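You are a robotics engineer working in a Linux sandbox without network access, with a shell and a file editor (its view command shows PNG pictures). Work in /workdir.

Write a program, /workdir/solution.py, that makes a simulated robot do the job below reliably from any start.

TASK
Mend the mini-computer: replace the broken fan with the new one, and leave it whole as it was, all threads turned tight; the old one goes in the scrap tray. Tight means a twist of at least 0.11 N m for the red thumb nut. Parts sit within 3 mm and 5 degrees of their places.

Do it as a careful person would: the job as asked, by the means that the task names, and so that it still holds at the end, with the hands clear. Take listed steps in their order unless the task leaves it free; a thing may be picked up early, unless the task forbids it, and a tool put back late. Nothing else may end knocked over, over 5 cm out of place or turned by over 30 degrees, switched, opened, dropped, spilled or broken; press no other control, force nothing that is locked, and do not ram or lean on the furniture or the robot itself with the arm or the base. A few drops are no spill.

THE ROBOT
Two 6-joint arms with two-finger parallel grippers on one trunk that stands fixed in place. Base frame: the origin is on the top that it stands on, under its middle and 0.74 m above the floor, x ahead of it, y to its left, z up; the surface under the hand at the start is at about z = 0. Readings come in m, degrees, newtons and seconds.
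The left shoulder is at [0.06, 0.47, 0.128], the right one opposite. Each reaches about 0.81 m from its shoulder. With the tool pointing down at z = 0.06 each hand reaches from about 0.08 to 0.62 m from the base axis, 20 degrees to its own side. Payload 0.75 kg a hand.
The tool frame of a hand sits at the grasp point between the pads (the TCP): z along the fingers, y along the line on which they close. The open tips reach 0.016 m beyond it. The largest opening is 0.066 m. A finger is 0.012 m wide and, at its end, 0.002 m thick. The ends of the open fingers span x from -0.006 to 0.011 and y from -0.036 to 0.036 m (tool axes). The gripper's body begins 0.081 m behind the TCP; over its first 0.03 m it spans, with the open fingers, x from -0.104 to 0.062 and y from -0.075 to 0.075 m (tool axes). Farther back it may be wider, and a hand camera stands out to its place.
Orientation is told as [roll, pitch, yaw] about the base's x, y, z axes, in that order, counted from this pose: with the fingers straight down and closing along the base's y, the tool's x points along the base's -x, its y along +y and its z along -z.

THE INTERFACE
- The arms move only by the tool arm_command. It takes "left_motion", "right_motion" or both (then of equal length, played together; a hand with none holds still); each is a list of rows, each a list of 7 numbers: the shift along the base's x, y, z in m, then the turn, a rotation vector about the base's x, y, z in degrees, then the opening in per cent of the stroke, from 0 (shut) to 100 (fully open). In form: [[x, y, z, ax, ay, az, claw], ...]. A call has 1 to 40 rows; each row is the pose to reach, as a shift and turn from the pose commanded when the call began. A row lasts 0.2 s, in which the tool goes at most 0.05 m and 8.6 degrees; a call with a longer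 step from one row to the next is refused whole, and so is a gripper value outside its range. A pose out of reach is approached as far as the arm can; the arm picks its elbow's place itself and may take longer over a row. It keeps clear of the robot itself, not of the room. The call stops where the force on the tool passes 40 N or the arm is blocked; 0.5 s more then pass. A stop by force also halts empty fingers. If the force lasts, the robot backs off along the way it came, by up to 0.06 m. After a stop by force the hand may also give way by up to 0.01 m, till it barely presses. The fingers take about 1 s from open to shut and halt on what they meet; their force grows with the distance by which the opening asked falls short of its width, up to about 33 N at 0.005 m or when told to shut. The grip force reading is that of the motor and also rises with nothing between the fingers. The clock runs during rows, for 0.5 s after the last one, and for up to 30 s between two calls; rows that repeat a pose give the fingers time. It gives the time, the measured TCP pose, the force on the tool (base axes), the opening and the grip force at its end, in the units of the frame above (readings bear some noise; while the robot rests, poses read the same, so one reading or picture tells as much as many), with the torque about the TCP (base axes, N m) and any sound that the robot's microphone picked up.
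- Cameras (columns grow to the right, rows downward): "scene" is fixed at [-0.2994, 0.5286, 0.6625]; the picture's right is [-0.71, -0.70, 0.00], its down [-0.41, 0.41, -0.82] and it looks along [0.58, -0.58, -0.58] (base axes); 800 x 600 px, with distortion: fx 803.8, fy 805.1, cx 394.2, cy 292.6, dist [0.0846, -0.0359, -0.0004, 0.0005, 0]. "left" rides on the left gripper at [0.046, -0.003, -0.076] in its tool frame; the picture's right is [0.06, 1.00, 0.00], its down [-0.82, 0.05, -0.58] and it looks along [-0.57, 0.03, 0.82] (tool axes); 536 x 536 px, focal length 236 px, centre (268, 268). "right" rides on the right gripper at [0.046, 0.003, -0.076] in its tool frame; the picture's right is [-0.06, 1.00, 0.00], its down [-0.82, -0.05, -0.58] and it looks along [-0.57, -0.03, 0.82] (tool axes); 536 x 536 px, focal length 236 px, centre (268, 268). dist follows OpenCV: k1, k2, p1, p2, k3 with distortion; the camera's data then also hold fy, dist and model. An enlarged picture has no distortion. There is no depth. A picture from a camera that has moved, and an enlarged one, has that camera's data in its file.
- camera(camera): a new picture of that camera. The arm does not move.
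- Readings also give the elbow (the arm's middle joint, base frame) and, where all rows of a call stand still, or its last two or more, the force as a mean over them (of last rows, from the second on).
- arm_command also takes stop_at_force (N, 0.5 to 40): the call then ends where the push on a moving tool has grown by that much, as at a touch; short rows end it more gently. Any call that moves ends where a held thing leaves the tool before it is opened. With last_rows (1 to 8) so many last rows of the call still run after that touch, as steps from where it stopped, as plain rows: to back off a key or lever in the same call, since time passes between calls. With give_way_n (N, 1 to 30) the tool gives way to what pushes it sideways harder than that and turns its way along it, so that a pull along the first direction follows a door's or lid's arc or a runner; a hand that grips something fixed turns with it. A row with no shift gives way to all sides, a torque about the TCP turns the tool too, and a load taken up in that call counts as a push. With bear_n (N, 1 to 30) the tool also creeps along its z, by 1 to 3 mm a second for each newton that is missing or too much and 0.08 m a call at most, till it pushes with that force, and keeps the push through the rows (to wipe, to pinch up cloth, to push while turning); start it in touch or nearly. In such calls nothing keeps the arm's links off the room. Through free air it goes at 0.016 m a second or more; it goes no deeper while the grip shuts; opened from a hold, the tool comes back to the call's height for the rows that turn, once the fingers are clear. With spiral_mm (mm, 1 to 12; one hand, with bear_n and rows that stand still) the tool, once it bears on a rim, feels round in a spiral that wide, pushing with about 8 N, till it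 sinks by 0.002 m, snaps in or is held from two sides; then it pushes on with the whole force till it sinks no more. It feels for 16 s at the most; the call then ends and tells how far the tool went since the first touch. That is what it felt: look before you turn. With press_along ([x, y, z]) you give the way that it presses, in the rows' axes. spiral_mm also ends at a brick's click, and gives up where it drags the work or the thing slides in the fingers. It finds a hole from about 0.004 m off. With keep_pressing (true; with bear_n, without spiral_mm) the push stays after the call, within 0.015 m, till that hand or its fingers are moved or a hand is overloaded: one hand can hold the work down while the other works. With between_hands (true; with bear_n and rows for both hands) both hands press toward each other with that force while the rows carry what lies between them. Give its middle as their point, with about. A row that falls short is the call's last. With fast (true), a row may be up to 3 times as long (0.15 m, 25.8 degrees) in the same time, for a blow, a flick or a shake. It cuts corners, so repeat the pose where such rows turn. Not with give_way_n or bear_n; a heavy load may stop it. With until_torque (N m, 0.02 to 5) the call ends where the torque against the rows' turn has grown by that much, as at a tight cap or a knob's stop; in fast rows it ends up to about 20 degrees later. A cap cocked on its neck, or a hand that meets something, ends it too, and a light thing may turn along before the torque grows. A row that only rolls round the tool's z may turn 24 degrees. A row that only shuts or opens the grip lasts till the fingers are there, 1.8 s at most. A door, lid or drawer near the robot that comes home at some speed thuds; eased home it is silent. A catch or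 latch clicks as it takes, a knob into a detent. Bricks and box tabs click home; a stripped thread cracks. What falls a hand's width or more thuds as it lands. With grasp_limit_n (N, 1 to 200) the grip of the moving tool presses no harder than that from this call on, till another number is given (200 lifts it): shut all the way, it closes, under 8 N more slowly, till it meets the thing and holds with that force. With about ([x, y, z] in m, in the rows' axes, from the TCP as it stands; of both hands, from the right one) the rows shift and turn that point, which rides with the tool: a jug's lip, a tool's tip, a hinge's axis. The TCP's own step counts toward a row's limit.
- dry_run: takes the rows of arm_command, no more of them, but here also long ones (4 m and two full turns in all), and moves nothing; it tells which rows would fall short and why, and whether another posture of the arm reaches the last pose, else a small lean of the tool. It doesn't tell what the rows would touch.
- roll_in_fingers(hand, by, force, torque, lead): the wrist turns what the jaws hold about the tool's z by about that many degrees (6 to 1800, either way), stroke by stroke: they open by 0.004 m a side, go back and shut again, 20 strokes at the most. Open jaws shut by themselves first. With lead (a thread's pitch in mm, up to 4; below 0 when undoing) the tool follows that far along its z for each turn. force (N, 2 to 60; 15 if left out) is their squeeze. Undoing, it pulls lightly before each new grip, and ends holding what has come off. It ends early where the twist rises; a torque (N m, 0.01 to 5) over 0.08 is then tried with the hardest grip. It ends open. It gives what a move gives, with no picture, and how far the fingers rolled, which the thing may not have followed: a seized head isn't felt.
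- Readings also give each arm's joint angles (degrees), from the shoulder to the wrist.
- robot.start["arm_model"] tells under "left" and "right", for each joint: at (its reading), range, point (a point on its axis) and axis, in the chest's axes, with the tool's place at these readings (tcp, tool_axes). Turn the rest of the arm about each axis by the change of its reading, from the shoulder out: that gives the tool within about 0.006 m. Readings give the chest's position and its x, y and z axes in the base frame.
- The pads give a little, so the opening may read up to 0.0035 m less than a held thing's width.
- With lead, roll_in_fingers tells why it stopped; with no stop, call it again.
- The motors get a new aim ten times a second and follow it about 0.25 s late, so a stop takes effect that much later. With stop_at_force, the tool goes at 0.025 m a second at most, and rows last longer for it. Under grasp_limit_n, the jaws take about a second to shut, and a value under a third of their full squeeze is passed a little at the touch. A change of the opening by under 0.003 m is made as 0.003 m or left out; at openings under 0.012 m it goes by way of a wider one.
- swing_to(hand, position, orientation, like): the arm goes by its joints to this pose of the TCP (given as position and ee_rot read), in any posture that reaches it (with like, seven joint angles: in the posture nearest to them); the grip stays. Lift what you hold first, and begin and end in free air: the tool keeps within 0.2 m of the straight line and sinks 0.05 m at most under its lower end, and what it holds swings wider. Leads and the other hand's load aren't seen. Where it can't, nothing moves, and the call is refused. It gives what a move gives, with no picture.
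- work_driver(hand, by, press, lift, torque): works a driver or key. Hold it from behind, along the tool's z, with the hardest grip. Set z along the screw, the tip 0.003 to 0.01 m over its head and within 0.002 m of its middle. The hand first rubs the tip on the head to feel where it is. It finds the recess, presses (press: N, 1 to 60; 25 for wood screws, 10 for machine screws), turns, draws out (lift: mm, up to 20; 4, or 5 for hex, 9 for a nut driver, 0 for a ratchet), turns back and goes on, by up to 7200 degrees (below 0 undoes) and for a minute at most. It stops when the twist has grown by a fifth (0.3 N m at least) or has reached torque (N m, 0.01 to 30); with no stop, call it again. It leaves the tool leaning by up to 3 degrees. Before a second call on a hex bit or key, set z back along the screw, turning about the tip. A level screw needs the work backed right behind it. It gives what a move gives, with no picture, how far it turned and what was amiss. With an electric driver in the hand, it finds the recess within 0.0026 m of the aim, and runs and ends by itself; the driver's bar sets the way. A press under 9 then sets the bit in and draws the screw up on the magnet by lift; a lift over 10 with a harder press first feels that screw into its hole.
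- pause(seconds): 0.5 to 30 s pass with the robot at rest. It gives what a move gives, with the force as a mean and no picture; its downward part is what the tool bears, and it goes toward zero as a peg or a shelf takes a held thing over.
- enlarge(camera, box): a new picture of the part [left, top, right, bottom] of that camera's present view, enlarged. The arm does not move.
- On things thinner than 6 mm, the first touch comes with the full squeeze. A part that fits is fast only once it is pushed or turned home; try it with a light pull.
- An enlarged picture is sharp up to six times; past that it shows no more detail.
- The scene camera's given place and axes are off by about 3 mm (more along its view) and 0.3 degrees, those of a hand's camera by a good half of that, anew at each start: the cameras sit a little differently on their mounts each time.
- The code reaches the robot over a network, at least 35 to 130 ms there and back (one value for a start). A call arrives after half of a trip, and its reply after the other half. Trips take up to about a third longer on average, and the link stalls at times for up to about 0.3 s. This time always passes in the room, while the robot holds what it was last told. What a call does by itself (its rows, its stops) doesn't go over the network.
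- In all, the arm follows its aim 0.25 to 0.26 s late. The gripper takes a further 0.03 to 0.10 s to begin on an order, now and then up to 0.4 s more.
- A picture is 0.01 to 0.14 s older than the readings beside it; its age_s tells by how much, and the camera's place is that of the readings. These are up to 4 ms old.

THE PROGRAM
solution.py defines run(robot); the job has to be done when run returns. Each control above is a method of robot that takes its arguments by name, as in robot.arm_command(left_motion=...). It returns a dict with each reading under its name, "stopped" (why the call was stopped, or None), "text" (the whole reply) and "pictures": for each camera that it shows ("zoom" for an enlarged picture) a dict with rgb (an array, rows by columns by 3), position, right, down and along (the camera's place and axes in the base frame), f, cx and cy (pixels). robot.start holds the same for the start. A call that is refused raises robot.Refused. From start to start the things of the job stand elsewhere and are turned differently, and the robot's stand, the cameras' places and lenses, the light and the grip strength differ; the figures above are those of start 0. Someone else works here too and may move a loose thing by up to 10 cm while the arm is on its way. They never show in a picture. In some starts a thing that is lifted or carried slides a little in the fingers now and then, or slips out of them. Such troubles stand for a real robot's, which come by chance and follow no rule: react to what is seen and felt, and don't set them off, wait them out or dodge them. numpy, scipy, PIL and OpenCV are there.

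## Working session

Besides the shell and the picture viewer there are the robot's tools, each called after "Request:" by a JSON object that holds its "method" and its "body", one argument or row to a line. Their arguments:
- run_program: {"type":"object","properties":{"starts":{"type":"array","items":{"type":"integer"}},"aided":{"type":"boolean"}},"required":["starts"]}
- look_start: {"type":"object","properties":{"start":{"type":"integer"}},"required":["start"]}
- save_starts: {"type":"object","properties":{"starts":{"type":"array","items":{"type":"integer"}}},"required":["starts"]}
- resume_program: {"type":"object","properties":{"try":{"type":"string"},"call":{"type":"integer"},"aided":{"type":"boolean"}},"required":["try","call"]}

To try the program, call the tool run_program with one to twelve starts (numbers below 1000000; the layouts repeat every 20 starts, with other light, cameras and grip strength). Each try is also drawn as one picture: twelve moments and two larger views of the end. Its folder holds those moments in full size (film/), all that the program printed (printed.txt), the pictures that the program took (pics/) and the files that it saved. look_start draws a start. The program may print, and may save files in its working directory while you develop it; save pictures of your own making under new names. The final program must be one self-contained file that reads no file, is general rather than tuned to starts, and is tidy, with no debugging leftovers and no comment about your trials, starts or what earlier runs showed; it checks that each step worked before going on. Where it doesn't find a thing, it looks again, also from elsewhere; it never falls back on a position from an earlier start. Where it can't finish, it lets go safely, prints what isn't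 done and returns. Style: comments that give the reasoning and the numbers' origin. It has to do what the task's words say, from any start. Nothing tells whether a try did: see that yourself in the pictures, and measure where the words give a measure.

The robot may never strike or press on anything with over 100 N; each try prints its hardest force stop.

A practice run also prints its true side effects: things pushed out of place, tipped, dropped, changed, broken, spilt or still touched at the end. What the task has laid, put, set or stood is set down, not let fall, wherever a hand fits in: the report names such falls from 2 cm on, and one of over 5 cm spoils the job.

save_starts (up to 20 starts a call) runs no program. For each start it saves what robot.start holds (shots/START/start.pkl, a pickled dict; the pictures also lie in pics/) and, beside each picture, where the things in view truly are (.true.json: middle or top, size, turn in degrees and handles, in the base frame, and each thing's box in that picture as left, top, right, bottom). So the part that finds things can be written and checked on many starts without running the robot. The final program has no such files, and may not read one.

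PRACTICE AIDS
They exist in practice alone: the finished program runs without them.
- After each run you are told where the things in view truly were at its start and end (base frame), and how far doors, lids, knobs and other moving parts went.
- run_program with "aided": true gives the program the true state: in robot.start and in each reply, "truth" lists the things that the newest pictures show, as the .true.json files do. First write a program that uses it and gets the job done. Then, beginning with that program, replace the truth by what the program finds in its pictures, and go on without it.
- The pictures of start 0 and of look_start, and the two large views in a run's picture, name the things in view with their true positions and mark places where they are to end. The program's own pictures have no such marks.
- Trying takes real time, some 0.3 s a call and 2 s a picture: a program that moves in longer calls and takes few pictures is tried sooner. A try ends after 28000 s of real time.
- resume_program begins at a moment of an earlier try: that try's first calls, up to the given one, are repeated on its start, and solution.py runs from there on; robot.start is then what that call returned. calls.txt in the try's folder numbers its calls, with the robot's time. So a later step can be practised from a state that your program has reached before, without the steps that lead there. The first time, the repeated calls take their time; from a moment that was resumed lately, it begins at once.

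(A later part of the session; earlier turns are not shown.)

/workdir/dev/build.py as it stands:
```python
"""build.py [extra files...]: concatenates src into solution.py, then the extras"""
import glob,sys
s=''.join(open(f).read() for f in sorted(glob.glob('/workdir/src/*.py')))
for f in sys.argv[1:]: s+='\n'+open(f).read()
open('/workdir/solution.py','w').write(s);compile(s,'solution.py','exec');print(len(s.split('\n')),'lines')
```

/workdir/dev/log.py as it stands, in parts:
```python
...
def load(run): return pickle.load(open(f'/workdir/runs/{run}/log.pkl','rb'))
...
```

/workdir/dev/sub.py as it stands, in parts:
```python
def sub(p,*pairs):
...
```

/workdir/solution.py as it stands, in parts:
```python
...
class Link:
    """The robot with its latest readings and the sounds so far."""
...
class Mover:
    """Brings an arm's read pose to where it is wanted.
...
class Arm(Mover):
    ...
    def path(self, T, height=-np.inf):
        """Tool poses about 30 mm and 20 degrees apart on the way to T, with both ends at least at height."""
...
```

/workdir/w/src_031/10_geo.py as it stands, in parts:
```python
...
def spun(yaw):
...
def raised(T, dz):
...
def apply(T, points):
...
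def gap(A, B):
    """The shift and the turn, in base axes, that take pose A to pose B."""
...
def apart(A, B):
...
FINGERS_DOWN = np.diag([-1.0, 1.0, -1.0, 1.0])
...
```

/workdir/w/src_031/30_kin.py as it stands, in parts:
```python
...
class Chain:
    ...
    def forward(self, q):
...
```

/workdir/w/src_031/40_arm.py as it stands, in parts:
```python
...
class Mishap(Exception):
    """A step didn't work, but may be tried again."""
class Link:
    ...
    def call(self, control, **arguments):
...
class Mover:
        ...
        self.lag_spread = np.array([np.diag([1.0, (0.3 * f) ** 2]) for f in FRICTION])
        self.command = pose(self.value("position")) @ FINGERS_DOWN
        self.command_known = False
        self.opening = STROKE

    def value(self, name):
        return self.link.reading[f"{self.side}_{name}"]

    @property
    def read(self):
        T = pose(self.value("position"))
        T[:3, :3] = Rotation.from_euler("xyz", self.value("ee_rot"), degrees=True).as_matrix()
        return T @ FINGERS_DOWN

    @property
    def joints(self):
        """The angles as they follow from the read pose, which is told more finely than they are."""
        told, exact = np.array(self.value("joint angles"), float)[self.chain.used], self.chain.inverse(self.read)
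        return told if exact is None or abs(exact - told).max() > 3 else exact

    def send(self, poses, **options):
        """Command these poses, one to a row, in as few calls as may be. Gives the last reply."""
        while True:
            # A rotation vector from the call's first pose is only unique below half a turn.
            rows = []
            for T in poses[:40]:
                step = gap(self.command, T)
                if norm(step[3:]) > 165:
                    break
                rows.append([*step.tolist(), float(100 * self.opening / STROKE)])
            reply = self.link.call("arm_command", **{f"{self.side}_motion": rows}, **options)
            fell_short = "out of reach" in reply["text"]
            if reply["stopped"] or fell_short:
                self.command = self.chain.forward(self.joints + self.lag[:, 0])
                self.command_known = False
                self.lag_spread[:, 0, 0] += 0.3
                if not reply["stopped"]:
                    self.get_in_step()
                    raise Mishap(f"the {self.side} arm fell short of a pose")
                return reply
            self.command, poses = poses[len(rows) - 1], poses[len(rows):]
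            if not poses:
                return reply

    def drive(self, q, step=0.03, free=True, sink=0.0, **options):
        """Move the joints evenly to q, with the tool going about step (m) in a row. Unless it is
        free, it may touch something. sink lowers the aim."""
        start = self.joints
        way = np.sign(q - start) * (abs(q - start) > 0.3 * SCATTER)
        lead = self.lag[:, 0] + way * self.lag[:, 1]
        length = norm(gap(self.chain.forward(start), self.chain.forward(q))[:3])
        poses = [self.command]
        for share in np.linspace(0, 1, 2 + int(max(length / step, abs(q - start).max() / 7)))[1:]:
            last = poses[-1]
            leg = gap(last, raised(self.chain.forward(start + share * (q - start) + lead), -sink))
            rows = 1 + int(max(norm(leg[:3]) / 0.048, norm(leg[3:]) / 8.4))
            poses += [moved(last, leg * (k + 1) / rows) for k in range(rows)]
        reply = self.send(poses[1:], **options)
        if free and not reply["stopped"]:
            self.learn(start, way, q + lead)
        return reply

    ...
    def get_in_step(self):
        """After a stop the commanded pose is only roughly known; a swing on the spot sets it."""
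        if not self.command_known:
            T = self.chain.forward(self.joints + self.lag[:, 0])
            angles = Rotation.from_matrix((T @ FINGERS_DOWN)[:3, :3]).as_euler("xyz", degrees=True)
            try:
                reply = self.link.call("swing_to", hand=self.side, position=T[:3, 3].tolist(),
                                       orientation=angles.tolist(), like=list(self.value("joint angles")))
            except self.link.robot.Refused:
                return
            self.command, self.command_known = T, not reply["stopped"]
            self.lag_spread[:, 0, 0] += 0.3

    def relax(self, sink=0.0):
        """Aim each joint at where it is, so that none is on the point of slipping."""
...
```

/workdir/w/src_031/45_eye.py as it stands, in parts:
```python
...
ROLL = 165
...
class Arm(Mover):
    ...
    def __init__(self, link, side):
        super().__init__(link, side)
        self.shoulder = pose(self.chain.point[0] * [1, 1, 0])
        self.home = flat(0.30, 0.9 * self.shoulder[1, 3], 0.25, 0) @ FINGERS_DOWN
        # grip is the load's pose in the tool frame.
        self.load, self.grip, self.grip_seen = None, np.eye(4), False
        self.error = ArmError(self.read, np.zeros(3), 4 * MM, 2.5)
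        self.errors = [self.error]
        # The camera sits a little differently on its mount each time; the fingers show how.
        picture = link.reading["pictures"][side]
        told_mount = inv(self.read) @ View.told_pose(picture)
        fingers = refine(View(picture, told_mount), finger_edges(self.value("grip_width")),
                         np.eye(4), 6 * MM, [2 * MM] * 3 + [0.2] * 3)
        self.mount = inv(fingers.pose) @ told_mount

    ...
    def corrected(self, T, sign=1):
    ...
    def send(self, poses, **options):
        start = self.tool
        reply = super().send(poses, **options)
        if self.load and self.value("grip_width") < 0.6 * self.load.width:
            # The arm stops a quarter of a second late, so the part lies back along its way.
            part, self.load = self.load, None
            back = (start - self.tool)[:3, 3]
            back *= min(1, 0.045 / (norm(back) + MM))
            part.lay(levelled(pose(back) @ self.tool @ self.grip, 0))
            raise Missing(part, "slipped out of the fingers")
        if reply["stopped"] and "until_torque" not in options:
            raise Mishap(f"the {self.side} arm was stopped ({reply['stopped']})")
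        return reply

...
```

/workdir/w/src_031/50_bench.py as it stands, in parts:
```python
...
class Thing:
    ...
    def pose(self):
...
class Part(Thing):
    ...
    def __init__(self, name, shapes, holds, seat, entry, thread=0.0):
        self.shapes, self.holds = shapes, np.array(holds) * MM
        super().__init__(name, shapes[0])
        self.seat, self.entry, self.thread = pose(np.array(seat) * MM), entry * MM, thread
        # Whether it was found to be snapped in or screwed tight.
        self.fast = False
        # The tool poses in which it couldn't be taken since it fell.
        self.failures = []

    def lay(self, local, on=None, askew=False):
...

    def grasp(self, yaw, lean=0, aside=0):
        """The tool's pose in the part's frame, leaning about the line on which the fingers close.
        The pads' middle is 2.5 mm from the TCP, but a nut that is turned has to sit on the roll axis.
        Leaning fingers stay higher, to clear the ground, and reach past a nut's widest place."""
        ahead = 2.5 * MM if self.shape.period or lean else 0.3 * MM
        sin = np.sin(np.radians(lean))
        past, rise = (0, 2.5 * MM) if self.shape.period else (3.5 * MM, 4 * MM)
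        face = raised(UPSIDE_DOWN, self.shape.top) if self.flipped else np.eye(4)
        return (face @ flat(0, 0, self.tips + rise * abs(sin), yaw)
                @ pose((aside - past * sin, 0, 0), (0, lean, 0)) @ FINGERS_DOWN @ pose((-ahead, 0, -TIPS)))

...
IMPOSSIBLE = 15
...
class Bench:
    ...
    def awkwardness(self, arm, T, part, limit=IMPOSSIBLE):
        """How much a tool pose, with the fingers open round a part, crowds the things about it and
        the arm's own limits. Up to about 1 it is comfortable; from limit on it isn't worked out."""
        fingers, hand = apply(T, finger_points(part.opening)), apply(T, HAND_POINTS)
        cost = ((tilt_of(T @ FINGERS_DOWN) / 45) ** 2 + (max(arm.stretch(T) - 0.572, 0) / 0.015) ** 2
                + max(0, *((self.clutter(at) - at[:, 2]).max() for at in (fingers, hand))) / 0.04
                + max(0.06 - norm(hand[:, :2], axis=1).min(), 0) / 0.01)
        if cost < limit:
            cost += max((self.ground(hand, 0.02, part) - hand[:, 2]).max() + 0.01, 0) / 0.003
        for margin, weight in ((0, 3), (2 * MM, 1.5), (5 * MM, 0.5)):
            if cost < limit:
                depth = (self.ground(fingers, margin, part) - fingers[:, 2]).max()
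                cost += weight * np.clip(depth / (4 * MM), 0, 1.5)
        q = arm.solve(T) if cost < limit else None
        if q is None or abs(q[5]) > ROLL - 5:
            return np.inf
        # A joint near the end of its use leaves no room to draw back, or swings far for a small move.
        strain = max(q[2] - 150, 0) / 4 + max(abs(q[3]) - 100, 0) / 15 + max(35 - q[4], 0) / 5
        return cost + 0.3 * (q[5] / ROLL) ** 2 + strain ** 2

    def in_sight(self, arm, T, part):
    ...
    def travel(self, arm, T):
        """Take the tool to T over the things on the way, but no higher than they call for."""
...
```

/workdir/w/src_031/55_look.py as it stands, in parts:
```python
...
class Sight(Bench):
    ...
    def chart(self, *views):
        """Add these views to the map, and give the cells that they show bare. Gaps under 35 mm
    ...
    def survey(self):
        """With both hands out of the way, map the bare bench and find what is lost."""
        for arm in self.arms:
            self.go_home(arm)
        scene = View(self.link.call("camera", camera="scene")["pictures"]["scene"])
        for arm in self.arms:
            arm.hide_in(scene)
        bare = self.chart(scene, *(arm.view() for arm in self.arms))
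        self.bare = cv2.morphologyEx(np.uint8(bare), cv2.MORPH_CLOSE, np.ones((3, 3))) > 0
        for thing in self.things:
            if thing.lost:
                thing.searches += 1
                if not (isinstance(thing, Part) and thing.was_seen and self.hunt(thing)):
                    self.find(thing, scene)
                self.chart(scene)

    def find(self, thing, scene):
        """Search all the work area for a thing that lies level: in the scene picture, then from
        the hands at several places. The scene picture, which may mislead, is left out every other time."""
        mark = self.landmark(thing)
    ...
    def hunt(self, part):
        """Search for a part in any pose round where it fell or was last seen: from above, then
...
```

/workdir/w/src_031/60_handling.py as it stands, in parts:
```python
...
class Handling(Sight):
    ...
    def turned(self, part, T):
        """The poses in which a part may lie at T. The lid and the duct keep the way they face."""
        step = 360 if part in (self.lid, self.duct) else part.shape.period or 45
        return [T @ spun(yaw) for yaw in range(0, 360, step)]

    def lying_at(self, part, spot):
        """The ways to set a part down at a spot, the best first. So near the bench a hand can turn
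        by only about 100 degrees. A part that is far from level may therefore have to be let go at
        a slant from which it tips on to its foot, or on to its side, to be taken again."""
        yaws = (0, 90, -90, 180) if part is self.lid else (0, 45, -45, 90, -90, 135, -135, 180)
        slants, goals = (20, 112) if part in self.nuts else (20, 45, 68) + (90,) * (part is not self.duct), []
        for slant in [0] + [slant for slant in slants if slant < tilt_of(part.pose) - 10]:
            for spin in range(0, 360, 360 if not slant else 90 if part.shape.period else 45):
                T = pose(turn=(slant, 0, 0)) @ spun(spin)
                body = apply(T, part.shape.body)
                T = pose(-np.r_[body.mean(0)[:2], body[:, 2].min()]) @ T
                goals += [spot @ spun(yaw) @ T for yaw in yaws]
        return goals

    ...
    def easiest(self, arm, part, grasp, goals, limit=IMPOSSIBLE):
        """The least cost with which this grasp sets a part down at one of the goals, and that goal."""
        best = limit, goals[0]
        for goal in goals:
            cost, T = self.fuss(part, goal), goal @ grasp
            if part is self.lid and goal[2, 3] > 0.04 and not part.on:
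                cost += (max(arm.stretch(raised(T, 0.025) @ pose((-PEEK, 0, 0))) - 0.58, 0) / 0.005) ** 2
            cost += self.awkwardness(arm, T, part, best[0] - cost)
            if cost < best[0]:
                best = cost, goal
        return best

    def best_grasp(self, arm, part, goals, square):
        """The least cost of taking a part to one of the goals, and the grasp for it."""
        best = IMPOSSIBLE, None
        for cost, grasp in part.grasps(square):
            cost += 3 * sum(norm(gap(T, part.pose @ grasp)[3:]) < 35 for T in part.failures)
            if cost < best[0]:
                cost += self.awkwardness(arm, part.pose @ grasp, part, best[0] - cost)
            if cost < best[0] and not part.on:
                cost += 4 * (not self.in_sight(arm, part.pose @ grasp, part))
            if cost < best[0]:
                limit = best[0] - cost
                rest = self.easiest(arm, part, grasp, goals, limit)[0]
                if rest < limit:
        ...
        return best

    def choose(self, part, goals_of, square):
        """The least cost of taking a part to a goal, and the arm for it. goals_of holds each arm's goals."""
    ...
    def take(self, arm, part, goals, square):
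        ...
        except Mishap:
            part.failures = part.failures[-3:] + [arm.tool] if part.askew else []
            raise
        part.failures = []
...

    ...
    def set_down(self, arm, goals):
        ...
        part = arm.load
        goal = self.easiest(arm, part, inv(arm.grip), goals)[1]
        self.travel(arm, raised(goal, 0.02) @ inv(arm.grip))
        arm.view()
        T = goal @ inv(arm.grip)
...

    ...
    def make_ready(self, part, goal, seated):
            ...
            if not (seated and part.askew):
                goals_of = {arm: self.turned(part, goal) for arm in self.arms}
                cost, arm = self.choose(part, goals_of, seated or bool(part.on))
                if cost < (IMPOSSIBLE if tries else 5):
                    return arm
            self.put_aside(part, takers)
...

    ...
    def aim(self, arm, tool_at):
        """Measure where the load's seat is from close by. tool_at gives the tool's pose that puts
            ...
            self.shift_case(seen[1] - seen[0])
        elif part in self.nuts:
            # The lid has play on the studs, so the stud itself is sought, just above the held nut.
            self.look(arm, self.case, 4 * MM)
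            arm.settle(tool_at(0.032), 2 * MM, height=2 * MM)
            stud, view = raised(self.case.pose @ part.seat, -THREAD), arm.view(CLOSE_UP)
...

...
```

```bash
cd /workdir; cat > /tmp/e.py <<'EOF'
from sub import sub
sub('40_arm.py',
('''        free, it may touch something. sink lowers the aim."""
        start = self.joints
''','''        free, it may touch something. sink lowers the aim."""
        if self.elbow_straight:
            self.get_in_step()
        start = self.joints
'''),
('''    def send(self, poses, **options):
        """Command these''','''    @property
    def elbow_straight(self):
        return self.joints[2] < 16

    def send(self, poses, **options):
        """Command these'''),
('''        """After a stop the commanded pose is only roughly known; a swing on the spot sets it."""
        if not self.command_known:
            T = self.chain.forward(self.joints + self.lag[:, 0])
            angles = Rotation.from_matrix((T @ FINGERS_DOWN)[:3, :3]).as_euler("xyz", degrees=True)
            try:
                reply = self.link.call("swing_to", hand=self.side, position=T[:3, 3].tolist(),
                                       orientation=angles.tolist(), like=list(self.value("joint angles")))
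''','''        """After a stop the commanded pose is only roughly known; a swing on the spot sets it.
        It also bends a straight elbow, which rows could fold the wrong way."""
        if self.elbow_straight or not self.command_known:
            q, like = self.joints + self.lag[:, 0], np.array(self.value("joint angles"), float)
            if self.elbow_straight:
                # The shoulder and the wrist make up for it, so the hand keeps its height and its slant.
                q += (35 - q[2]) * np.array([0, -0.6, 1, 0, -0.4, 0])
            T, like[self.chain.used] = self.chain.forward(q), q
            angles = Rotation.from_matrix((T @ FINGERS_DOWN)[:3, :3]).as_euler("xyz", degrees=True)
            try:
                reply = self.link.call("swing_to", hand=self.side, position=T[:3, 3].tolist(),
                                       orientation=angles.tolist(), like=like.tolist())
'''))
sub('45_eye.py',
('''        self.errors = [self.error]
''','''        self.errors = [self.error]
        # The tool poses on the way to which it met something.
        self.barred = []
'''),
('''"until_torque" not in options:
''','''"until_torque" not in options:
            self.barred.append(self.corrected(poses[-1]))
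'''))
sub('50_bench.py',
('''        # The tool poses in which it couldn't be taken since it fell.
        self.failures = []
''','''        # The tool poses in which it couldn't be taken since it was last in a hand.
        self.failures = []
'''),
('''                + max(0.06 - norm(hand[:, :2], axis=1).min(), 0) / 0.01)
''','''                + max(0.06 - norm(hand[:, :2], axis=1).min(), 0) / 0.01
                + 6 * any(apart(T, bar) < 0.04 and norm(gap(T, bar)[3:]) < 20 for bar in arm.barred))
'''),
('''        return cost + 0.3 * (q[5] / ROLL) ** 2 + strain ** 2
''','''        # An upper arm that leans far back puts the elbow out beyond the bench, where there may be a wall.
        strain += max(-28 - q[1], 0) / 3
        return cost + 0.3 * (q[5] / ROLL) ** 2 + strain ** 2
'''),
('''    def grasp(self, yaw, lean=0, aside=0):
''','''    def grounded(self, T):
        """The pose, turned as T, in which it touches the ground with its middle over the origin."""
        body = apply(T, self.shape.body)
        return pose(-np.r_[body.mean(0)[:2], body[:, 2].min()]) @ T

    def grasp(self, yaw, lean=0, aside=0):
'''))
sub('55_look.py',
('''                    self.find(thing, scene)
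                self.chart(scene)
''','''                    self.find(thing, scene)
                    if thing in self.nuts:
                        # From afar, a nut looks the same on either end.
                        self.hunt(thing)
                self.chart(scene)
'''))
sub('60_handling.py',
("part.shape.period or 45\n        return [T @ spun","part.shape.period or 15\n        return [T @ spun"),
('''                T = pose(turn=(slant, 0, 0)) @ spun(spin)
                body = apply(T, part.shape.body)
                T = pose(-np.r_[body.mean(0)[:2], body[:, 2].min()]) @ T
''','''                T = part.grounded(pose(turn=(slant, 0, 0)) @ spun(spin))
'''),
('''- 0.58, 0) / 0.005) ** 2
''','''- 0.58, 0) / 0.005) ** 2
            if part in self.nuts and goal[2, 3] > 0.04:
                # Only the grille tells the height at a corner of the lid, so the camera has to be on that side.
                cost += 8 * (1 - (inv(T) @ self.case.pose)[0, 3] / norm(part.seat[:2, 3]))
'''),
('''            cost += 3 * sum(norm(gap(T, part.pose @ grasp)[3:]) < 35 for T in part.failures)
''','''            if part.askew:
                cost += 3 * sum(norm(gap(T, part.pose @ grasp)[3:]) < 35 for T in part.failures)
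'''),
('''part.failures[-3:] + [arm.tool] if part.askew else []
''','''part.failures[-3:] + [arm.tool]
'''),
('''        goal = self.easiest(arm, part, inv(arm.grip), goals)[1]
        self.travel(arm, raised(goal, 0.02) @ inv(arm.grip))
''','''        cost, goal = self.easiest(arm, part, inv(arm.grip), goals)
        if cost >= IMPOSSIBLE:
            # It sits otherwise in the fingers than was planned, so it goes down the way it hangs.
            goals = [goals[0] @ spun(yaw) @ part.grounded(arm.tool @ arm.grip) for yaw in range(0, 360, 30)]
            cost, goal = self.easiest(arm, part, inv(arm.grip), goals, 2 * IMPOSSIBLE)
            if cost >= 2 * IMPOSSIBLE:
                raise Mishap(f"the {part.name} can't be set down there")
        self.travel(arm, raised(goal, 0.02) @ inv(arm.grip))
'''),
('''                goals_of = {arm: self.turned(part, goal) for arm in self.arms}
                cost, arm = self.choose(part, goals_of, seated or bool(part.on))
                if cost < (IMPOSSIBLE if tries else 5):
''','''                goals_of = {arm: self.turned(part, goal) for arm in (takers if seated else self.arms)}
                cost, arm = self.choose(part, goals_of, seated or bool(part.on))
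                # The more often it couldn't be taken where it lies, the sooner it is moved first.
                if cost < (IMPOSSIBLE if tries else 5 - 2 * len(part.failures)):
'''),
('''        if part in self.nuts:
            # Only the grille tells the height at a corner of the lid, so the camera has to be on that side.
            goals = [goal for goal in goals if (arm.grip @ inv(goal) @ self.case.pose)[0, 3] > 0.04]
''',''))
EOF
cd dev; PYTHONPATH=. python3 /tmp/e.py; cd ..; python3 dev/build.py dev/hook.py; ls runs | tail -5; ls shots | head -30; cat src/25_shapes.py | sed -n 1,200p
```

```text
2214 lines
031_start347
031_start348
031_start349
031_start350
031_start351
0
1
10
11
12
13
14
15
16
17
18
19
2
3
4
5
6
7
8
9


# ---------------------------------------------------------------- the shapes (mm)

# The largest opening, and how far the finger tips reach beyond the TCP.
STROKE, TIPS = 66 * MM, 16 * MM


def finger_edges(width):
    """The outline of both fingers as their own camera sees them, in tool axes."""
    near_tip, far_tip = np.array([8.55, -0.09, 16.2]), np.array([-1.5, 0.07, 15.5])
    back, front = np.array([12.55, -12.6, -6.75]), np.array([-17.1, -4.33, -26.75])
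    point, out, along = [], [], []
    for side in np.array([[1, 1, 1], [1, -1, 1]]):
        for a, b, o, t in ((near_tip, back, (1, 0, 1), np.linspace(0.06, 0.8, 20)),
                           (near_tip, far_tip, (0, 1, 0.3), np.linspace(0.2, 0.8, 8)),
                           (far_tip, front, (0, 1, 0), np.linspace(0.05, 0.95, 30))):
            point += list(((a + t[:, None] * (b - a)) * MM - [0, width / 2, 0]) * side)
            out += [o * side] * len(t)
            along += [(b - a) * side / norm(b - a)] * len(t)
    return Edges(point, out, LIGHTER, along=along)


def finger_bodies(width):
    """Corner points of two convex bodies that cover the fingers in their own camera's picture."""
    corners = np.array([[8.6, 0, 16.2], [-1.5, 0, 15.5], [14, -12.6, -6.8], [14, -80, -6.8],
                        [-25, -6.5, -48], [-25, -80, -48]]) * MM - [0, width / 2, 0]
    return [corners, corners * [1, -1, 1]]


def finger_points(width):
    """Points on the fingers, in tool axes. They are wedges that end 2 mm thick."""
    return np.array([(x, side * (width / 2 / MM + y), 16 - back)
                     for back in (0, 4, 8, 12, 17, 23, 30, 38, 48, 60) for side in (-1, 1)
                     for x in (-3 - 0.37 * back, 3, 10) for y in (0, 2 + 0.5 * back)]) * MM


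# Points on the gripper's body, on its camera and on the wrist, in tool axes.
HAND_POINTS = np.array(
    [(x, y, z) for x in (-104, -65, -20, 20, 62) for y in (-70, -25, 25, 70) for z in (-81, -111)]
    + [(70, y, -70) for y in (-25, 25)]
    + [(x, y, z) for x in (-45, 45) for y in (-45, 45) for z in (-160, -220)]) * MM


class Shape:
    """What a thing looks like. Its origin is the middle of its underside.

    outline is searched for, detail only helps the last fit, and core is what is round of it.
    period (degrees) is the turn after which it looks the same, 0 if it is round. half and height
    give a box round it, and blocks, as (x, y, half length, half width, top), a closer model. sure
    is the match from which a fit needs no second thought; under least it is taken for chance.
    A striped patch is searched for by its outline, with the gaps closed, or the fit would lock on
    to the wrong stripe. rests are the ways it can lie, if there are only a few."""

    def __init__(self, outline, detail, period, half, height, sure,
                 core=None, rests=None, blocks=None, striped=None, red=False, blue=None):
        self.outline = outline + striped if striped else outline
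        self.edges = outline + detail if detail else outline
        self.core, self.rests = core or striped or outline, rests
        self.period, self.sure, self.least, self.red, self.blue = period, sure, 0.85 * sure, red, blue
        self.stripes = 4.5 * MM if striped else 0
        self.blocks = np.array(blocks or [(0, 0, *np.broadcast_to(half, 2), height)]) * MM
        self.top = self.blocks[:, 4].max()
        corners = np.array([[1, 1], [1, -1], [-1, -1], [-1, 1]]) * half
        if not period:
            corners = circle(half, 0, ANY, n=12).point[:, :2] / MM
        self.radius = norm(corners[0]) * MM
        self.body = np.array([[*c, z] for c in corners for z in (0, height)]) * MM
        self.cloud = np.mgrid[-1:1:4j, -1:1:4j, 0:1:2j].reshape(3, -1).T * self.body.max(0)
        self.grain = np.clip(self.radius / 14, 2 * MM, 4 * MM)


def walls(x, y, top):
    """The blocks of four walls, 3 mm thick, with these outer half sizes."""
    return [block for side in (-1, 1) for block in
            ((side * (x - 1.5), 0, 1.5, y, top), (0, side * (y - 1.5), x, 1.5, top))]


def grille():
    """The lid's eleven bright bars, 1.8 mm wide and 4.5 mm apart, in a ring of 25 mm radius."""
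    point, out = [], []
    for x in np.arange(-5, 6) * 4.5:
        half = np.sqrt(25 ** 2 - x ** 2)
        for side in (-1, 1):
            point += [(x + side * 0.9, y * half, 16.8) for y in (-0.6, 0.6)]
            point += [(x, side * half, 17)]
            out += [(side, 0, 0)] * 2 + [(x / 25, side * half / 25, 0)]
    return Edges(np.array(point) * MM, out, -LIGHTER)


def screw_holes(z, tone, n):
    first, *others = (circle(1.5, z, tone, at=(x, y), n=n) for x in (-20.25, 20.25) for y in (-20.25, 20.25))
    return sum(others, first)


def struts():
    """The cross under a fan, 2.1 mm wide."""
    ways = [spun(yaw) for yaw in (0, 90, 180, 270)]
    point = [apply(way, (x, side * 1.05, 0)) for way in ways for x in (4, 7.5, 14, 20) for side in (-1, 1)]
    return Edges(np.array(point) * MM, [way[:3, 1] for way in ways for _ in range(8)], ANY)


def on_side(step):
    return [spun(way) @ pose(turn=(90, 0, 0)) for way in range(0, 360, step)]


def fan_shapes(label_tone, blue):
    """A fan as it lies level, at any slant and on its edge; and as it looks from afar, where its
    holes don't show. It is known by its hub and its screw holes, whatever it lies on."""
    label, hub = circle(8.05, 11.6, label_tone, n=32), circle(10.1, 1, -LIGHTER, n=24)
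    near = Shape(rectangle(25, 12, ANY, corner=5, n=8) + label + screw_holes(12, LIGHTER, 8),
                 circle(23.3, 12, ANY, n=32), 90, 25, 12, 0.64, blue=blue)
    far = Shape(rectangle(25, 12, LIGHTER, drop=12, corner=5, n=16) + label,
                circle(23.3, 12, ANY, n=24), 90, 25, 12, 0.6, blue=blue)
    top, under = (screw_holes(z, ANY, 4) + circle(23.3, z, ANY, n=24) + rectangle(25, z, ANY, corner=5, n=4)
                  + rectangle(25, z, ANY, drop=2 * z - 12, corner=4, n=8) for z in (12, 0))
    fallen = Shape(Aspects([label + top, hub + under + struts()]), None, 90, 25, 12, 0.72,
                   core=Aspects([label if blue else label + circle(10.1, 11.6, -LIGHTER, n=24), hub]), blue=blue)
    on_edge = Shape(Aspects([rectangle(25, z, LIGHTER, drop=2 * z - 12, corner=4, n=10) for z in (12, 0)]),
                    Aspects([label, hub[::2] + struts()[::2]]), 90, 25, 12, 0.7, rests=on_side(10))
    return [near, fallen, on_edge], far


def silhouette(rings, angle):
    """The outline of a red, convex body through these rings (radius, z), as seen from its x side
    at this angle to its axis, and a test of which points it covers."""
    frame = pose(turn=(0, angle, 0))[:3, :3]
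    points = np.vstack([circle(*ring, ANY).point for ring in rings]) @ frame
    hull = points[cv2.convexHull(np.float32(points[:, :2] / MM), returnPoints=False).ravel()]
    loop = np.vstack([hull, hull[:1]])
    way = np.r_[0, np.cumsum(norm(np.diff(loop[:, :2], axis=0), axis=1))]
    point = np.array([np.interp(np.linspace(0, way[-1], 46, endpoint=False), way, c) for c in loop.T]).T
    along = (np.roll(point, -1, 0) - np.roll(point, 1, 0)) * [1, 1, 0] / MM

    def covers(others):
        return (((others @ frame)[:, None] - point) * np.cross(along, UP)).sum(-1).max(1) < 0

    return Edges(point @ frame.T, np.cross(along, UP) @ frame.T, -WARMER, along=along @ frame.T), covers


def fallen_nut_shapes():
    """A nut that stands upright, upside down, and that lies on its side. Its knurled, chamfered body
    sits on a collar. Seen along the axis, its wall mirrors the ground and isn't red."""
    outlines, holes = [], []
    for angle in range(5, 180, 10):
        body, in_body = silhouette([(8, 3), (9.3, 4.3), (9.3, 12.7), (8, 14)], angle)
        collar, in_collar = silhouette([(6.2, 0), (6.2, 4)], angle)
        outline = body[~in_collar(body.point)] + collar[~in_body(collar.point)]
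        if abs(angle - 90) > 70:
            outline = circle(9.15, 13.1 if angle < 90 else 4, -WARMER, n=44)
        outlines.append(outline)
        holes.append(circle(2.75, 14 * (angle < 90), LIGHTER - WARMER / 3,
                            n=int(24 * np.cos(np.radians(angle)) ** 2)))
    return [Shape(Aspects(outlines, True), Aspects(holes, True), 0, 9, 14, 0.7, rests=rests, red=True)
            for rests in ([np.eye(4)], [UPSIDE_DOWN], on_side(20))]


STUDS = [(58, 58), (-58, -58)]
# A nut rises by this much, in turns of 0.8 mm, before it is off its thread.
THREAD, PITCH = 5 * MM, 0.8 * MM
# As the light falls, either a stud's shaft is bright, or its flat tip glints and the shaft hardly shows.
STUD_SHAFT = circle(2.5, 7.2, -LIGHTER, drop=7.2, n=24)
STUD_SHAPES = [Shape(STUD_SHAFT, None, 0, 2.5, 8, 0.8),
               Shape(STUD_SHAFT + circle(1.65, 8, -LIGHTER, n=16), None, 0, 2.5, 8, 0.58)]
NUT_SHAPE = Shape(circle(8.75, 13.1, -REDDER, n=44) + circle(2.78, 14, WARMER, n=24), circle(8.2, 14, ANY, n=16),
                  0, 9, 14, 0.6)
FALLEN_NUT_SHAPES = fallen_nut_shapes()
CASE_SHAPE = Shape(
    rectangle(67, 42, LIGHTER - BLUER / 4),
    sum((circle(5.9, 42, -LIGHTER, at=stud, n=16) for stud in STUDS), rectangle(70, 42, ANY, n=16)),
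    180, 70, 53, 0.65,
    blocks=[(0, 0, 70, 70, 11), (0, 0, 28, 28, 27.5), *walls(70, 70, 42),
            *[(*stud, half, half, top) for stud in STUDS for half, top in ((6, 42), (2.5, 53))]])
LID_EDGES = rectangle(70, 3, LIGHTER - BLUER / 2, drop=3)
LID_SHAPE = Shape(LID_EDGES, grille(), 180, 70, 3, 0.8, striped=circle(24.5, 17, -LIGHTER, n=64),
                  blocks=[(0, 0, 70, 70, 3), (0, 0, 25, 25, 17)])
DUCT_FOOT, DUCT_BORE = rectangle(27.5, 5.5, ANY, drop=5.5, n=16), circle(20.9, 16.8, LIGHTER, n=32)
DUCT_RING, DUCT_MOUTH = circle(23.6, 16.8, -LIGHTER, n=24), circle(20.9, 4.2, LIGHTER, n=40)
DUCT_SHAPE = Shape(DUCT_FOOT + DUCT_BORE, DUCT_RING, 90, 27.5, 17, 0.62)
FALLEN_DUCT_SHAPE = Shape(
    Aspects([DUCT_SHAPE.edges, rectangle(27.5, 0, ANY, drop=-5.5, n=16) + DUCT_MOUTH]), None,
    90, 27.5, 17, 0.7, core=Aspects([DUCT_BORE, DUCT_MOUTH]))
# From afar only the nuts tell which of the lid's diagonals is which.
SHUT_SHAPE = Shape(sum((circle(8.6, 16.2, -REDDER, drop=13.2, at=stud, n=24) for stud in STUDS),
                       LID_EDGES), None, 180, 70, 3, 0.75)
NEW_FAN_SHAPES, FAR_NEW_FAN_SHAPE = fan_shapes(LIGHTER + BLUER / 2, True)
OLD_FAN_SHAPES, FAR_OLD_FAN_SHAPE = fan_shapes(-LIGHTER, False)
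# What stays within this box is in the tray, though it may lean on a wall.
TRAY_FLOOR, TRAY_SPACE = 4 * MM, np.array([57, 50, 40]) * MM
TRAY_SHAPE = Shape(rectangle((54.5, 47), 26, -REDDER, drop=21.5, corner=12), None,
                   180, (55, 47.5), 26, 0.8, blocks=[(0, 0, 55, 47.5, 4), *walls(55, 47.5, 26)])
```

```bash
cd /workdir; export OMP_NUM_THREADS=1 OPENBLAS_NUM_THREADS=1; cat > /tmp/t.py <<'EOF'
import pickle,sys,numpy as np
sys.path.insert(0,'/workdir')
import solution as S
for n in range(20):
    st=pickle.load(open(f'shots/{n}/start.pkl','rb'))
    print(n,st['left_joint angles'],st['right_joint angles'])
st=pickle.load(open('shots/3/start.pkl','rb'))
class R: start=st
L=S.Link(R);m=S.Mover(L,'right');q=m.joints;print(q,m.elbow_straight)
print(m.chain.forward(q).round(3));q=q+(35-q[2])*np.array([0,-.6,1,0,-.4,0]);print(q);print(m.chain.forward(q).round(3))
EOF
python3 /tmp/t.py
```

```text
0 [49.4, 2.0, 0.0, 75.6, 0.0, 103.2, 49.2] [53.8, 27.8, 0.0, 47.4, 0.1, 105.8, 53.4]
1 [-3.5, -19.6, 0.0, 107.7, -0.2, 92.5, -3.5] [64.2, 44.8, 0.0, 22.3, 0.1, 113.7, 64.0]
2 [52.8, 20.5, 0.0, 64.2, 0.0, 96.3, 52.4] [51.5, 13.9, 0.0, 70.0, -0.1, 97.0, 51.2]
3 [29.3, -5.0, 0.0, 91.7, -0.1, 94.1, 29.1] [54.9, 32.3, 0.0, 45.0, 0.2, 103.6, 54.6]
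4 [52.5, 18.9, 0.0, 66.6, 0.0, 95.5, 52.1] [40.1, 4.7, 0.0, 86.2, 0.0, 90.0, 39.8]
5 [24.1, -25.5, 0.0, 98.2, 0.1, 108.0, 24.1] [0.0, -3.8, 0.0, 99.2, -0.1, 85.4, -0.2]
6 [49.6, 2.8, 0.0, 77.4, 0.0, 100.7, 49.4] [53.5, 24.4, 0.0, 58.1, 0.1, 98.5, 53.2]
7 [36.5, -10.3, 0.0, 87.7, 0.1, 103.4, 36.4] [54.7, 31.3, 0.0, 46.7, 0.1, 102.9, 54.5]
8 [36.8, -7.8, 0.0, 83.7, 0.1, 104.9, 36.8] [55.8, 39.0, 0.0, 33.2, 0.0, 108.7, 55.6]
9 [21.4, 2.0, 0.0, 89.6, 0.0, 89.2, 21.2] [56.4, 45.6, 0.0, 21.0, 0.1, 114.4, 56.1]
10 [39.4, 2.2, 0.0, 84.9, 0.1, 93.7, 39.2] [54.2, 28.3, 0.0, 51.8, 0.0, 100.9, 54.0]
11 [50.3, 8.4, 0.0, 71.6, 0.2, 100.7, 50.0] [53.0, 21.5, 0.0, 62.7, 0.1, 96.8, 52.6]
12 [37.6, -3.9, 0.0, 80.0, 0.0, 104.7, 37.5] [55.6, 37.5, 0.0, 35.9, 0.2, 107.6, 55.4]
13 [49.3, 0.9, 0.0, 73.3, 0.0, 106.6, 49.0] [52.9, 21.0, 0.0, 63.4, 0.0, 96.6, 52.6]
14 [49.7, 3.4, 0.0, 75.9, 0.1, 101.6, 49.5] [52.9, 21.2, 0.0, 63.2, 0.2, 96.6, 52.4]
15 [49.4, 1.3, 0.0, 78.9, 0.0, 100.7, 49.2] [55.1, 33.3, 0.0, 43.4, 0.1, 104.3, 54.7]
16 [36.9, -8.0, 0.0, 84.0, -0.1, 104.7, 36.8] [62.0, 31.2, 0.0, 36.2, 0.0, 113.6, 61.7]
17 [42.2, 13.1, 0.0, 75.0, 0.2, 92.8, 41.9] [54.0, 27.1, 0.0, 53.7, 0.1, 100.1, 53.7]
18 [53.1, 22.4, 0.0, 61.2, 0.1, 97.4, 52.9] [38.4, -2.6, 0.0, 90.2, -0.1, 93.0, 38.1]
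19 [11.9, -4.4, 0.0, 82.6, 0.0, 102.5, 11.8] [0.0, -3.8, 0.0, 99.2, -0.2, 85.5, 0.1]
[ 54.87  32.28  45.17   0.21 103.55  54.56] False
[[-1.   -0.01 -0.01  0.35]
 [-0.01  1.   -0.01 -0.06]
 [ 0.01 -0.01 -1.    0.21]
 [ 0.    0.    0.    1.  ]]
[ 54.87  38.38  35.     0.21 107.62  54.56]
[[-1.   -0.01 -0.01  0.36]
 [-0.01  1.   -0.01 -0.05]
 [ 0.01 -0.01 -1.    0.21]
 [ 0.    0.    0.    1.  ]]
```

```bash
cd /workdir; export OMP_NUM_THREADS=1 OPENBLAS_NUM_THREADS=1; cat > /tmp/t.py <<'EOF'
import pickle,sys,glob,numpy as np
sys.path.insert(0,'/workdir')
import solution as S
seen=set()
for f in sorted(glob.glob('runs/0[23]*/log.pkl'))[::-1]:
    n=int(f.split('start')[1].split('/')[0])
    if n in seen: continue
    seen.add(n)
    try: L=pickle.load(open(f,'rb'))
    except Exception as e: continue
    st=[e for e in L if e['kind']=='init'][0]['start']
    if min(st['left_joint angles'][3],st['right_joint angles'][3])<35 or n%20==3: print(n,n%20,st['left_joint angles'],st['right_joint angles'],st['right_position'])
    if n==343:
        class R: start=st
        Lk=S.Link(R);m=S.Mover(Lk,'right');q=m.joints;print(q,m.elbow_straight)
        print(m.chain.forward(q).round(3));q=q+(35-q[2])*np.array([0,-.6,1,0,-.4,0]);print(q);print(m.chain.forward(q).round(3))
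EOF
timeout 500 python3 /tmp/t.py
```

```text
347 7 [36.6, -8.5, 0.0, 81.8, 0.1, 107.5, 36.5] [62.4, 33.5, 0.0, 33.4, 0.1, 114.0, 62.1] [0.2865, -0.0375, 0.2628]
343 3 [37.2, -5.4, 0.0, 79.9, -0.1, 106.3, 37.1] [56.6, 52.5, 0.0, 11.1, 0.2, 119.1, 56.4] [0.3529, -0.0239, 0.1972]
[ 56.6  52.5  11.1   0.2 119.1  56.4] True
[[-1.   -0.01 -0.03  0.35]
 [-0.    1.   -0.04 -0.02]
 [ 0.03 -0.04 -1.    0.2 ]
 [ 0.    0.    0.    1.  ]]
[ 56.6   38.16  35.     0.2  109.54  56.4 ]
[[-1.   -0.   -0.03  0.34]
 [-0.    1.   -0.04 -0.04]
 [ 0.03 -0.04 -1.    0.21]
 [ 0.    0.    0.    1.  ]]
340 0 [32.8, 3.4, 0.0, 81.0, 0.0, 96.4, 32.7] [56.4, 46.0, 0.0, 20.0, 0.0, 115.0, 56.2] [0.3518, -0.0302, 0.2156]
327 7 [17.5, -7.0, 0.0, 86.7, 0.1, 101.3, 17.4] [64.1, 42.8, 0.0, 26.2, 0.1, 112.0, 63.9] [0.289, 0.0016, 0.2155]
316 16 [39.0, 0.7, 0.0, 84.7, 0.0, 95.4, 38.8] [56.1, 41.9, 0.0, 27.9, 0.0, 111.3, 55.8] [0.3513, -0.0359, 0.2154]
310 10 [49.0, -2.6, 0.0, 78.7, 0.1, 104.8, 48.9] [56.0, 39.5, 0.0, 32.3, 0.0, 109.1, 55.7] [0.3505, -0.0402, 0.2153]
303 3 [37.6, -5.4, 0.0, 88.0, -0.1, 98.3, 37.4] [56.6, 52.4, 0.0, 11.2, 0.2, 119.1, 56.4] [0.353, -0.0241, 0.1975]
307 7 [21.3, -4.3, 0.0, 80.8, 0.1, 104.4, 21.3] [63.9, 40.6, 0.0, 30.4, 0.1, 110.0, 63.7] [0.2889, -0.0023, 0.2154]
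212 12 [39.8, 3.8, 0.0, 82.8, 0.0, 94.3, 39.6] [56.2, 42.9, 0.0, 26.1, 0.2, 112.1, 55.9] [0.3511, -0.0341, 0.2155]
203 3 [36.4, -11.0, 0.0, 89.4, -0.1, 102.5, 36.3] [63.7, 38.1, 0.0, 34.9, 0.2, 108.0, 63.4] [0.2884, -0.0078, 0.2155]
200 0 [40.2, 4.9, 0.0, 86.0, -0.1, 89.9, 40.0] [56.6, 48.6, 0.0, 14.2, 0.0, 117.8, 56.3] [0.3517, -0.0281, 0.2191]
9 9 [21.4, 2.0, 0.0, 89.6, 0.0, 89.2, 21.2] [56.4, 45.6, 0.0, 21.0, 0.1, 114.4, 56.1] [0.3523, -0.0304, 0.2153]
3 3 [29.3, -5.0, 0.0, 91.7, -0.1, 94.1, 29.1] [54.9, 32.3, 0.0, 45.0, 0.2, 103.6, 54.6] [0.3472, -0.0607, 0.2153]
1 1 [-3.5, -19.6, 0.0, 107.7, -0.2, 92.5, -3.5] [64.2, 44.8, 0.0, 22.3, 0.1, 113.7, 64.0] [0.289, 0.0051, 0.2158]
115 15 [49.3, -0.4, 0.0, 79.9, 0.0, 101.4, 49.1] [63.8, 39.4, 0.0, 32.5, 0.1, 109.1, 63.5] [0.2885, -0.0049, 0.2157]
105 5 [13.0, -20.7, 0.0, 95.3, -0.1, 106.2, 12.9] [64.1, 43.1, 0.0, 25.7, 0.0, 112.2, 63.9] [0.2892, 0.0019, 0.2153]
103 3 [38.9, 0.3, 0.0, 85.6, 0.0, 95.0, 38.7] [63.2, 34.5, 0.0, 41.2, 0.2, 105.2, 62.9] [0.2877, -0.0175, 0.2159]
8 8 [36.8, -7.8, 0.0, 83.7, 0.1, 104.9, 36.8] [55.8, 39.0, 0.0, 33.2, 0.0, 108.7, 55.6] [0.351, -0.0418, 0.2157]
```

```bash
cd /workdir; python3 dev/build.py dev/hook.py dev/exp_drop.py
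```

```text
2257 lines
```

Request:
{"method": "run_program", "body": {
  "starts": [343,303,340,348,349,350,360,361,362,364,366,369],
  "aided": true
}}

```text
start 343: the program ran to its end; ended at 112 s after 55 calls; force stops 0; side effects: none; picture: runs/032_start343/film.png
truly, at the start (base frame, m): mini-computer middle [0.41, 0.174, 0.027], turned -42.0 degrees; air duct middle [0.41, 0.174, 0.041], turned -42.0 degrees; computer lid middle [0.41, 0.174, 0.051], turned -42.0 degrees; new fan middle [0.249, 0.113, 0.006], turned 17.0 degrees; red thumb nut middle [0.328, 0.169, 0.052], turned -42.0 degrees; red thumb nut middle [0.492, 0.179, 0.052], turned -42.0 degrees; broken fan middle [0.41, 0.174, 0.03], turned -42.0 degrees; scrap tray top [0.339, -0.113, 0.004], turned 31.0 degrees; scrap tray middle [0.339, -0.113, 0.013], turned 31.0 degrees; hard drive middle [0.355, -0.234, 0.058], turned -90.0 degrees; hard drive middle [0.355, -0.278, 0.058], turned -90.0 degrees; server fan middle [0.455, -0.253, 0.048], turned -90.0 degrees; repair leaflet middle [0.633, 0.028, 0.133], turned -90.0 degrees; hard drive middle [0.355, -0.322, 0.058], turned -90.0 degrees; controller card middle [0.261, -0.3, 0.037], turned -90.0 degrees; drive holder middle [0.368, -0.3, 0.012], turned -90.0 degrees
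truly, at the end (base frame, m): mini-computer middle [0.41, 0.174, 0.027], turned -42.0 degrees; air duct middle [0.41, 0.174, 0.041], turned -42.0 degrees; computer lid middle [0.41, 0.174, 0.051], turned -42.0 degrees; new fan middle [0.249, 0.113, 0.006], turned 17.0 degrees; red thumb nut middle [0.328, 0.169, 0.052], turned -42.0 degrees; red thumb nut middle [0.492, 0.179, 0.052], turned -42.0 degrees; broken fan middle [0.41, 0.174, 0.03], turned -42.0 degrees; scrap tray top [0.339, -0.113, 0.004], turned 31.0 degrees
While the whole repair: the right arm was stopped (stopped in row 16 (right hand): the arm was blocked; the commanded pose is now the measured one). n10
While clearing up: the right arm was stopped (stopped in row 10 (right hand): the arm was blocked; the commanded pose is now the measured one). n13
While clearing up: the right arm was stopped (stopped in row 11 (right hand): the arm was blocked; the commanded pose is now the measured one). n16
While clearing up: the right arm was stopped (stopped in row 12 (right hand): the arm was blocked; the commanded pose is now the measured one). n19
While clearing up: the right arm was stopped (stopped in row 12 (right hand): the arm was blocked; the commanded pose is now the measured one). n22
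While clearing up: the right arm was stopped (stopped in row 13 (right hand): the arm was blocked; the commanded pose is now the measured one). n25
While clearing up: the right arm was stopped (stopped in row 13 (right hand): the arm was blocked; the commanded pose is now the measured one). n28
While clearing up: the right arm was stopped (stopped in row 13 (right hand): the arm was blocked; the commanded pose is now the measured one). n31
While clearing up: the right arm was stopped (stopped in row 14 (right hand): the arm was blocked; the commanded pose is now the measured one). n34
While clearing up: the right arm was stopped (stopped in row 14 (right hand): the arm was blocked; the commanded pose is now the measured one). n37
While clearing up: the right arm was stopped (stopped in row 15 (right hand): the arm was blocked; the commanded pose is now the measured one). n40
While clearing up: the right arm was stopped (stopped in row 15 (right hand): the arm was blocked; the commanded pose is now the measured one). n43
While clearing up: the right arm was stopped (stopped in row 15 (right hand): the arm was blocked; the commanded pose is now the measured one). n46
While clearing up: the right arm was stopped (stopped in row 16 (right hand): the arm was blocked; the commanded pose is now the measured one). n49
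While clearing up: the right arm was stopped (stopped in row 16 (right hand): the arm was blocked; the commanded pose is now the measured one). n52
Not done: the whole repair.
real 119 s, fits 0 s

start 303: the program ran to its end; ended at 111 s after 55 calls; force stops 0; side effects: none; picture: runs/032_start303/film.png
truly, at the start (base frame, m): mini-computer middle [0.41, 0.174, 0.027], turned -42.0 degrees; air duct middle [0.41, 0.174, 0.041], turned -42.0 degrees; computer lid middle [0.41, 0.174, 0.051], turned -42.0 degrees; new fan middle [0.249, 0.113, 0.006], turned 17.0 degrees; red thumb nut middle [0.328, 0.169, 0.052], turned -42.0 degrees; red thumb nut middle [0.492, 0.178, 0.052], turned -42.0 degrees; broken fan middle [0.41, 0.174, 0.03], turned -42.0 degrees; scrap tray top [0.339, -0.114, 0.004], turned 31.0 degrees; scrap tray middle [0.339, -0.114, 0.013], turned 31.0 degrees; hard drive middle [0.355, -0.234, 0.058], turned -90.0 degrees; hard drive middle [0.355, -0.278, 0.058], turned -90.0 degrees; server fan middle [0.455, -0.253, 0.048], turned -90.0 degrees; repair leaflet middle [0.633, 0.028, 0.133], turned -90.0 degrees; hard drive middle [0.355, -0.322, 0.058], turned -90.0 degrees; controller card middle [0.261, -0.3, 0.037], turned -90.0 degrees; drive holder middle [0.367, -0.3, 0.012], turned -90.0 degrees
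truly, at the end (base frame, m): mini-computer middle [0.41, 0.174, 0.027], turned -42.0 degrees; air duct middle [0.41, 0.174, 0.041], turned -42.0 degrees; computer lid middle [0.41, 0.174, 0.051], turned -42.0 degrees; new fan middle [0.249, 0.113, 0.006], turned 17.0 degrees; red thumb nut middle [0.328, 0.169, 0.052], turned -42.0 degrees; red thumb nut middle [0.492, 0.178, 0.052], turned -42.0 degrees; broken fan middle [0.41, 0.174, 0.03], turned -42.0 degrees; scrap tray top [0.339, -0.114, 0.004], turned 31.0 degrees; server leaflet middle [0.644, -0.445, 0.133], turned -90.0 degrees; dust screen middle [0.455, -0.347, 0.056], turned -90.0 degrees
While the whole repair: the right arm was stopped (stopped in row 16 (right hand): the arm was blocked; the commanded pose is now the measured one). n10
While clearing up: the right arm was stopped (stopped in row 10 (right hand): the arm was blocked; the commanded pose is now the measured one). n13
While clearing up: the right arm was stopped (stopped in row 10 (right hand): the arm was blocked; the commanded pose is now the measured one). n16
While clearing up: the right arm was stopped (stopped in row 11 (right hand): the arm was blocked; the commanded pose is now the measured one). n19
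While clearing up: the right arm was stopped (stopped in row 13 (right hand): the arm was blocked; the commanded pose is now the measured one). n22
While clearing up: the right arm was stopped (stopped in row 13 (right hand): the arm was blocked; the commanded pose is now the measured one). n25
While clearing up: the right arm was stopped (stopped in row 14 (right hand): the arm was blocked; the commanded pose is now the measured one). n28
While clearing up: the right arm was stopped (stopped in row 14 (right hand): the arm was blocked; the commanded pose is now the measured one). n31
While clearing up: the right arm was stopped (stopped in row 14 (right hand): the arm was blocked; the commanded pose is now the measured one). n34
While clearing up: the right arm was stopped (stopped in row 15 (right hand): the arm was blocked; the commanded pose is now the measured one). n37
While clearing up: the right arm was stopped (stopped in row 16 (right hand): the arm was blocked; the commanded pose is now the measured one). n40
While clearing up: the right arm was stopped (stopped in row 16 (right hand): the arm was blocked; the commanded pose is now the measured one). n43
While clearing up: the right arm was stopped (stopped in row 16 (right hand): the arm was blocked; the commanded pose is now the measured one). n46
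While clearing up: the right arm was stopped (stopped in row 16 (right hand): the arm was blocked; the commanded pose is now the measured one). n49
While clearing up: the right arm was stopped (stopped in row 16 (right hand): the arm was blocked; the commanded pose is now the measured one). n52
Not done: the whole repair.
real 137 s, fits 0 s

start 340: the program ran to its end; ended at 1948 s after 1394 calls; force stops 0; side effects: none; picture: runs/032_start340/film.png
truly, at the start (base frame, m): mini-computer middle [0.187, 0.07, 0.027], turned -62.0 degrees; air duct middle [0.187, 0.07, 0.041], turned -62.0 degrees; computer lid middle [0.187, 0.07, 0.051], turned -62.0 degrees; new fan middle [0.384, 0.017, 0.006], turned 65.0 degrees; red thumb nut middle [0.109, 0.094, 0.052], turned -62.0 degrees; red thumb nut middle [0.265, 0.045, 0.052], turned -62.0 degrees; broken fan middle [0.187, 0.07, 0.03], turned -62.0 degrees; scrap tray top [0.27, -0.114, 0.004], turned 88.0 degrees; scrap tray middle [0.27, -0.114, 0.013], turned 88.0 degrees; hard drive middle [0.355, -0.234, 0.058], turned -90.0 degrees; repair leaflet middle [0.59, 0.056, 0.133], turned -92.0 degrees; hard drive middle [0.355, -0.278, 0.058], turned -90.0 degrees; server fan middle [0.455, -0.253, 0.048], turned -90.0 degrees; controller card middle [0.261, -0.3, 0.037], turned -90.0 degrees; drive holder middle [0.367, -0.3, 0.012], turned -90.0 degrees; dust screen middle [0.455, -0.347, 0.056], turned -90.0 degrees
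truly, at the end (base frame, m): mini-computer middle [0.193, 0.071, 0.027], turned -63.0 degrees; air duct middle [0.193, 0.071, 0.041], turned -63.0 degrees; computer lid middle [0.193, 0.07, 0.051], turned -63.0 degrees; new fan middle [0.193, 0.071, 0.03], turned 117.0 degrees; red thumb nut middle [0.115, 0.097, 0.052], turned -69.0 degrees; red thumb nut middle [0.271, 0.045, 0.052], turned -66.0 degrees; broken fan middle [0.272, -0.112, 0.01], turned 178.0 degrees; scrap tray top [0.271, -0.113, 0.004], turned 89.0 degrees; hard drive middle [0.355, -0.366, 0.058], turned -90.0 degrees; hard drive middle [0.355, -0.322, 0.058], turned -90.0 degrees; controller card middle [0.261, -0.3, 0.037], turned -90.0 degrees; hard drive middle [0.355, -0.278, 0.058], turned -90.0 degrees; drive comb middle [0.25, -0.475, 0.008], turned -90.0 degrees; server frame middle [0.38, -0.505, 0.068], turned -90.0 degrees; dust screen middle [0.455, -0.347, 0.056], turned -90.0 degrees; hard drive middle [0.355, -0.234, 0.058], turned -90.0 degrees
DROP thumb nut at [266.  46.  59.] n162
While taking off the first nut: the thumb nut slipped out of the fingers. n163
NOTED thumb nut c[262.  42.  55.] tilt 2 on case askew False | true [([109, 95, 52], -62.0, 0), ([266, 47, 57], -58.0, 0)] n183
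While taking off the first nut: the left arm was stopped (stopped in row 7 (left hand): the held thing left the tool; the commanded pose is now the measured one). n198
DROP thumb nut at [112.  93.  70.] n433
While taking off the second nut: the thumb nut slipped out of the fingers. n434
NOTED thumb nut c[110.  89.  59.] tilt 1 on case askew False | true [([113, 95, 57], -39.0, 0), ([335, 149, 7], -83.0, 0)] n454
While taking off the second nut: the left arm was stopped (stopped in row 7 (left hand): the held thing left the tool; the commanded pose is now the measured one). n476
While fitting the air duct: the air duct isn't where it was. n694
NOTED air duct c[374.  84.   7.] tilt 0 on None askew False | true [([384, 76, 9], -58.0, 0)] n713
DROP air duct at [385.  75.  14.] n737
While fitting the air duct: the air duct slipped out of the fingers. n738
NOTED air duct c[385.  76.   7.] tilt 1 on None askew False | true [([385, 74, 9], -57.0, 0)] n754
While fitting the air duct: the air duct isn't between the fingers. n771
NOTED air duct c[382.  79.   9.] tilt 1 on None askew False | true [([383, 78, 9], -57.0, 0)] n789
DROP thumb nut at [336. 147.  63.] n940
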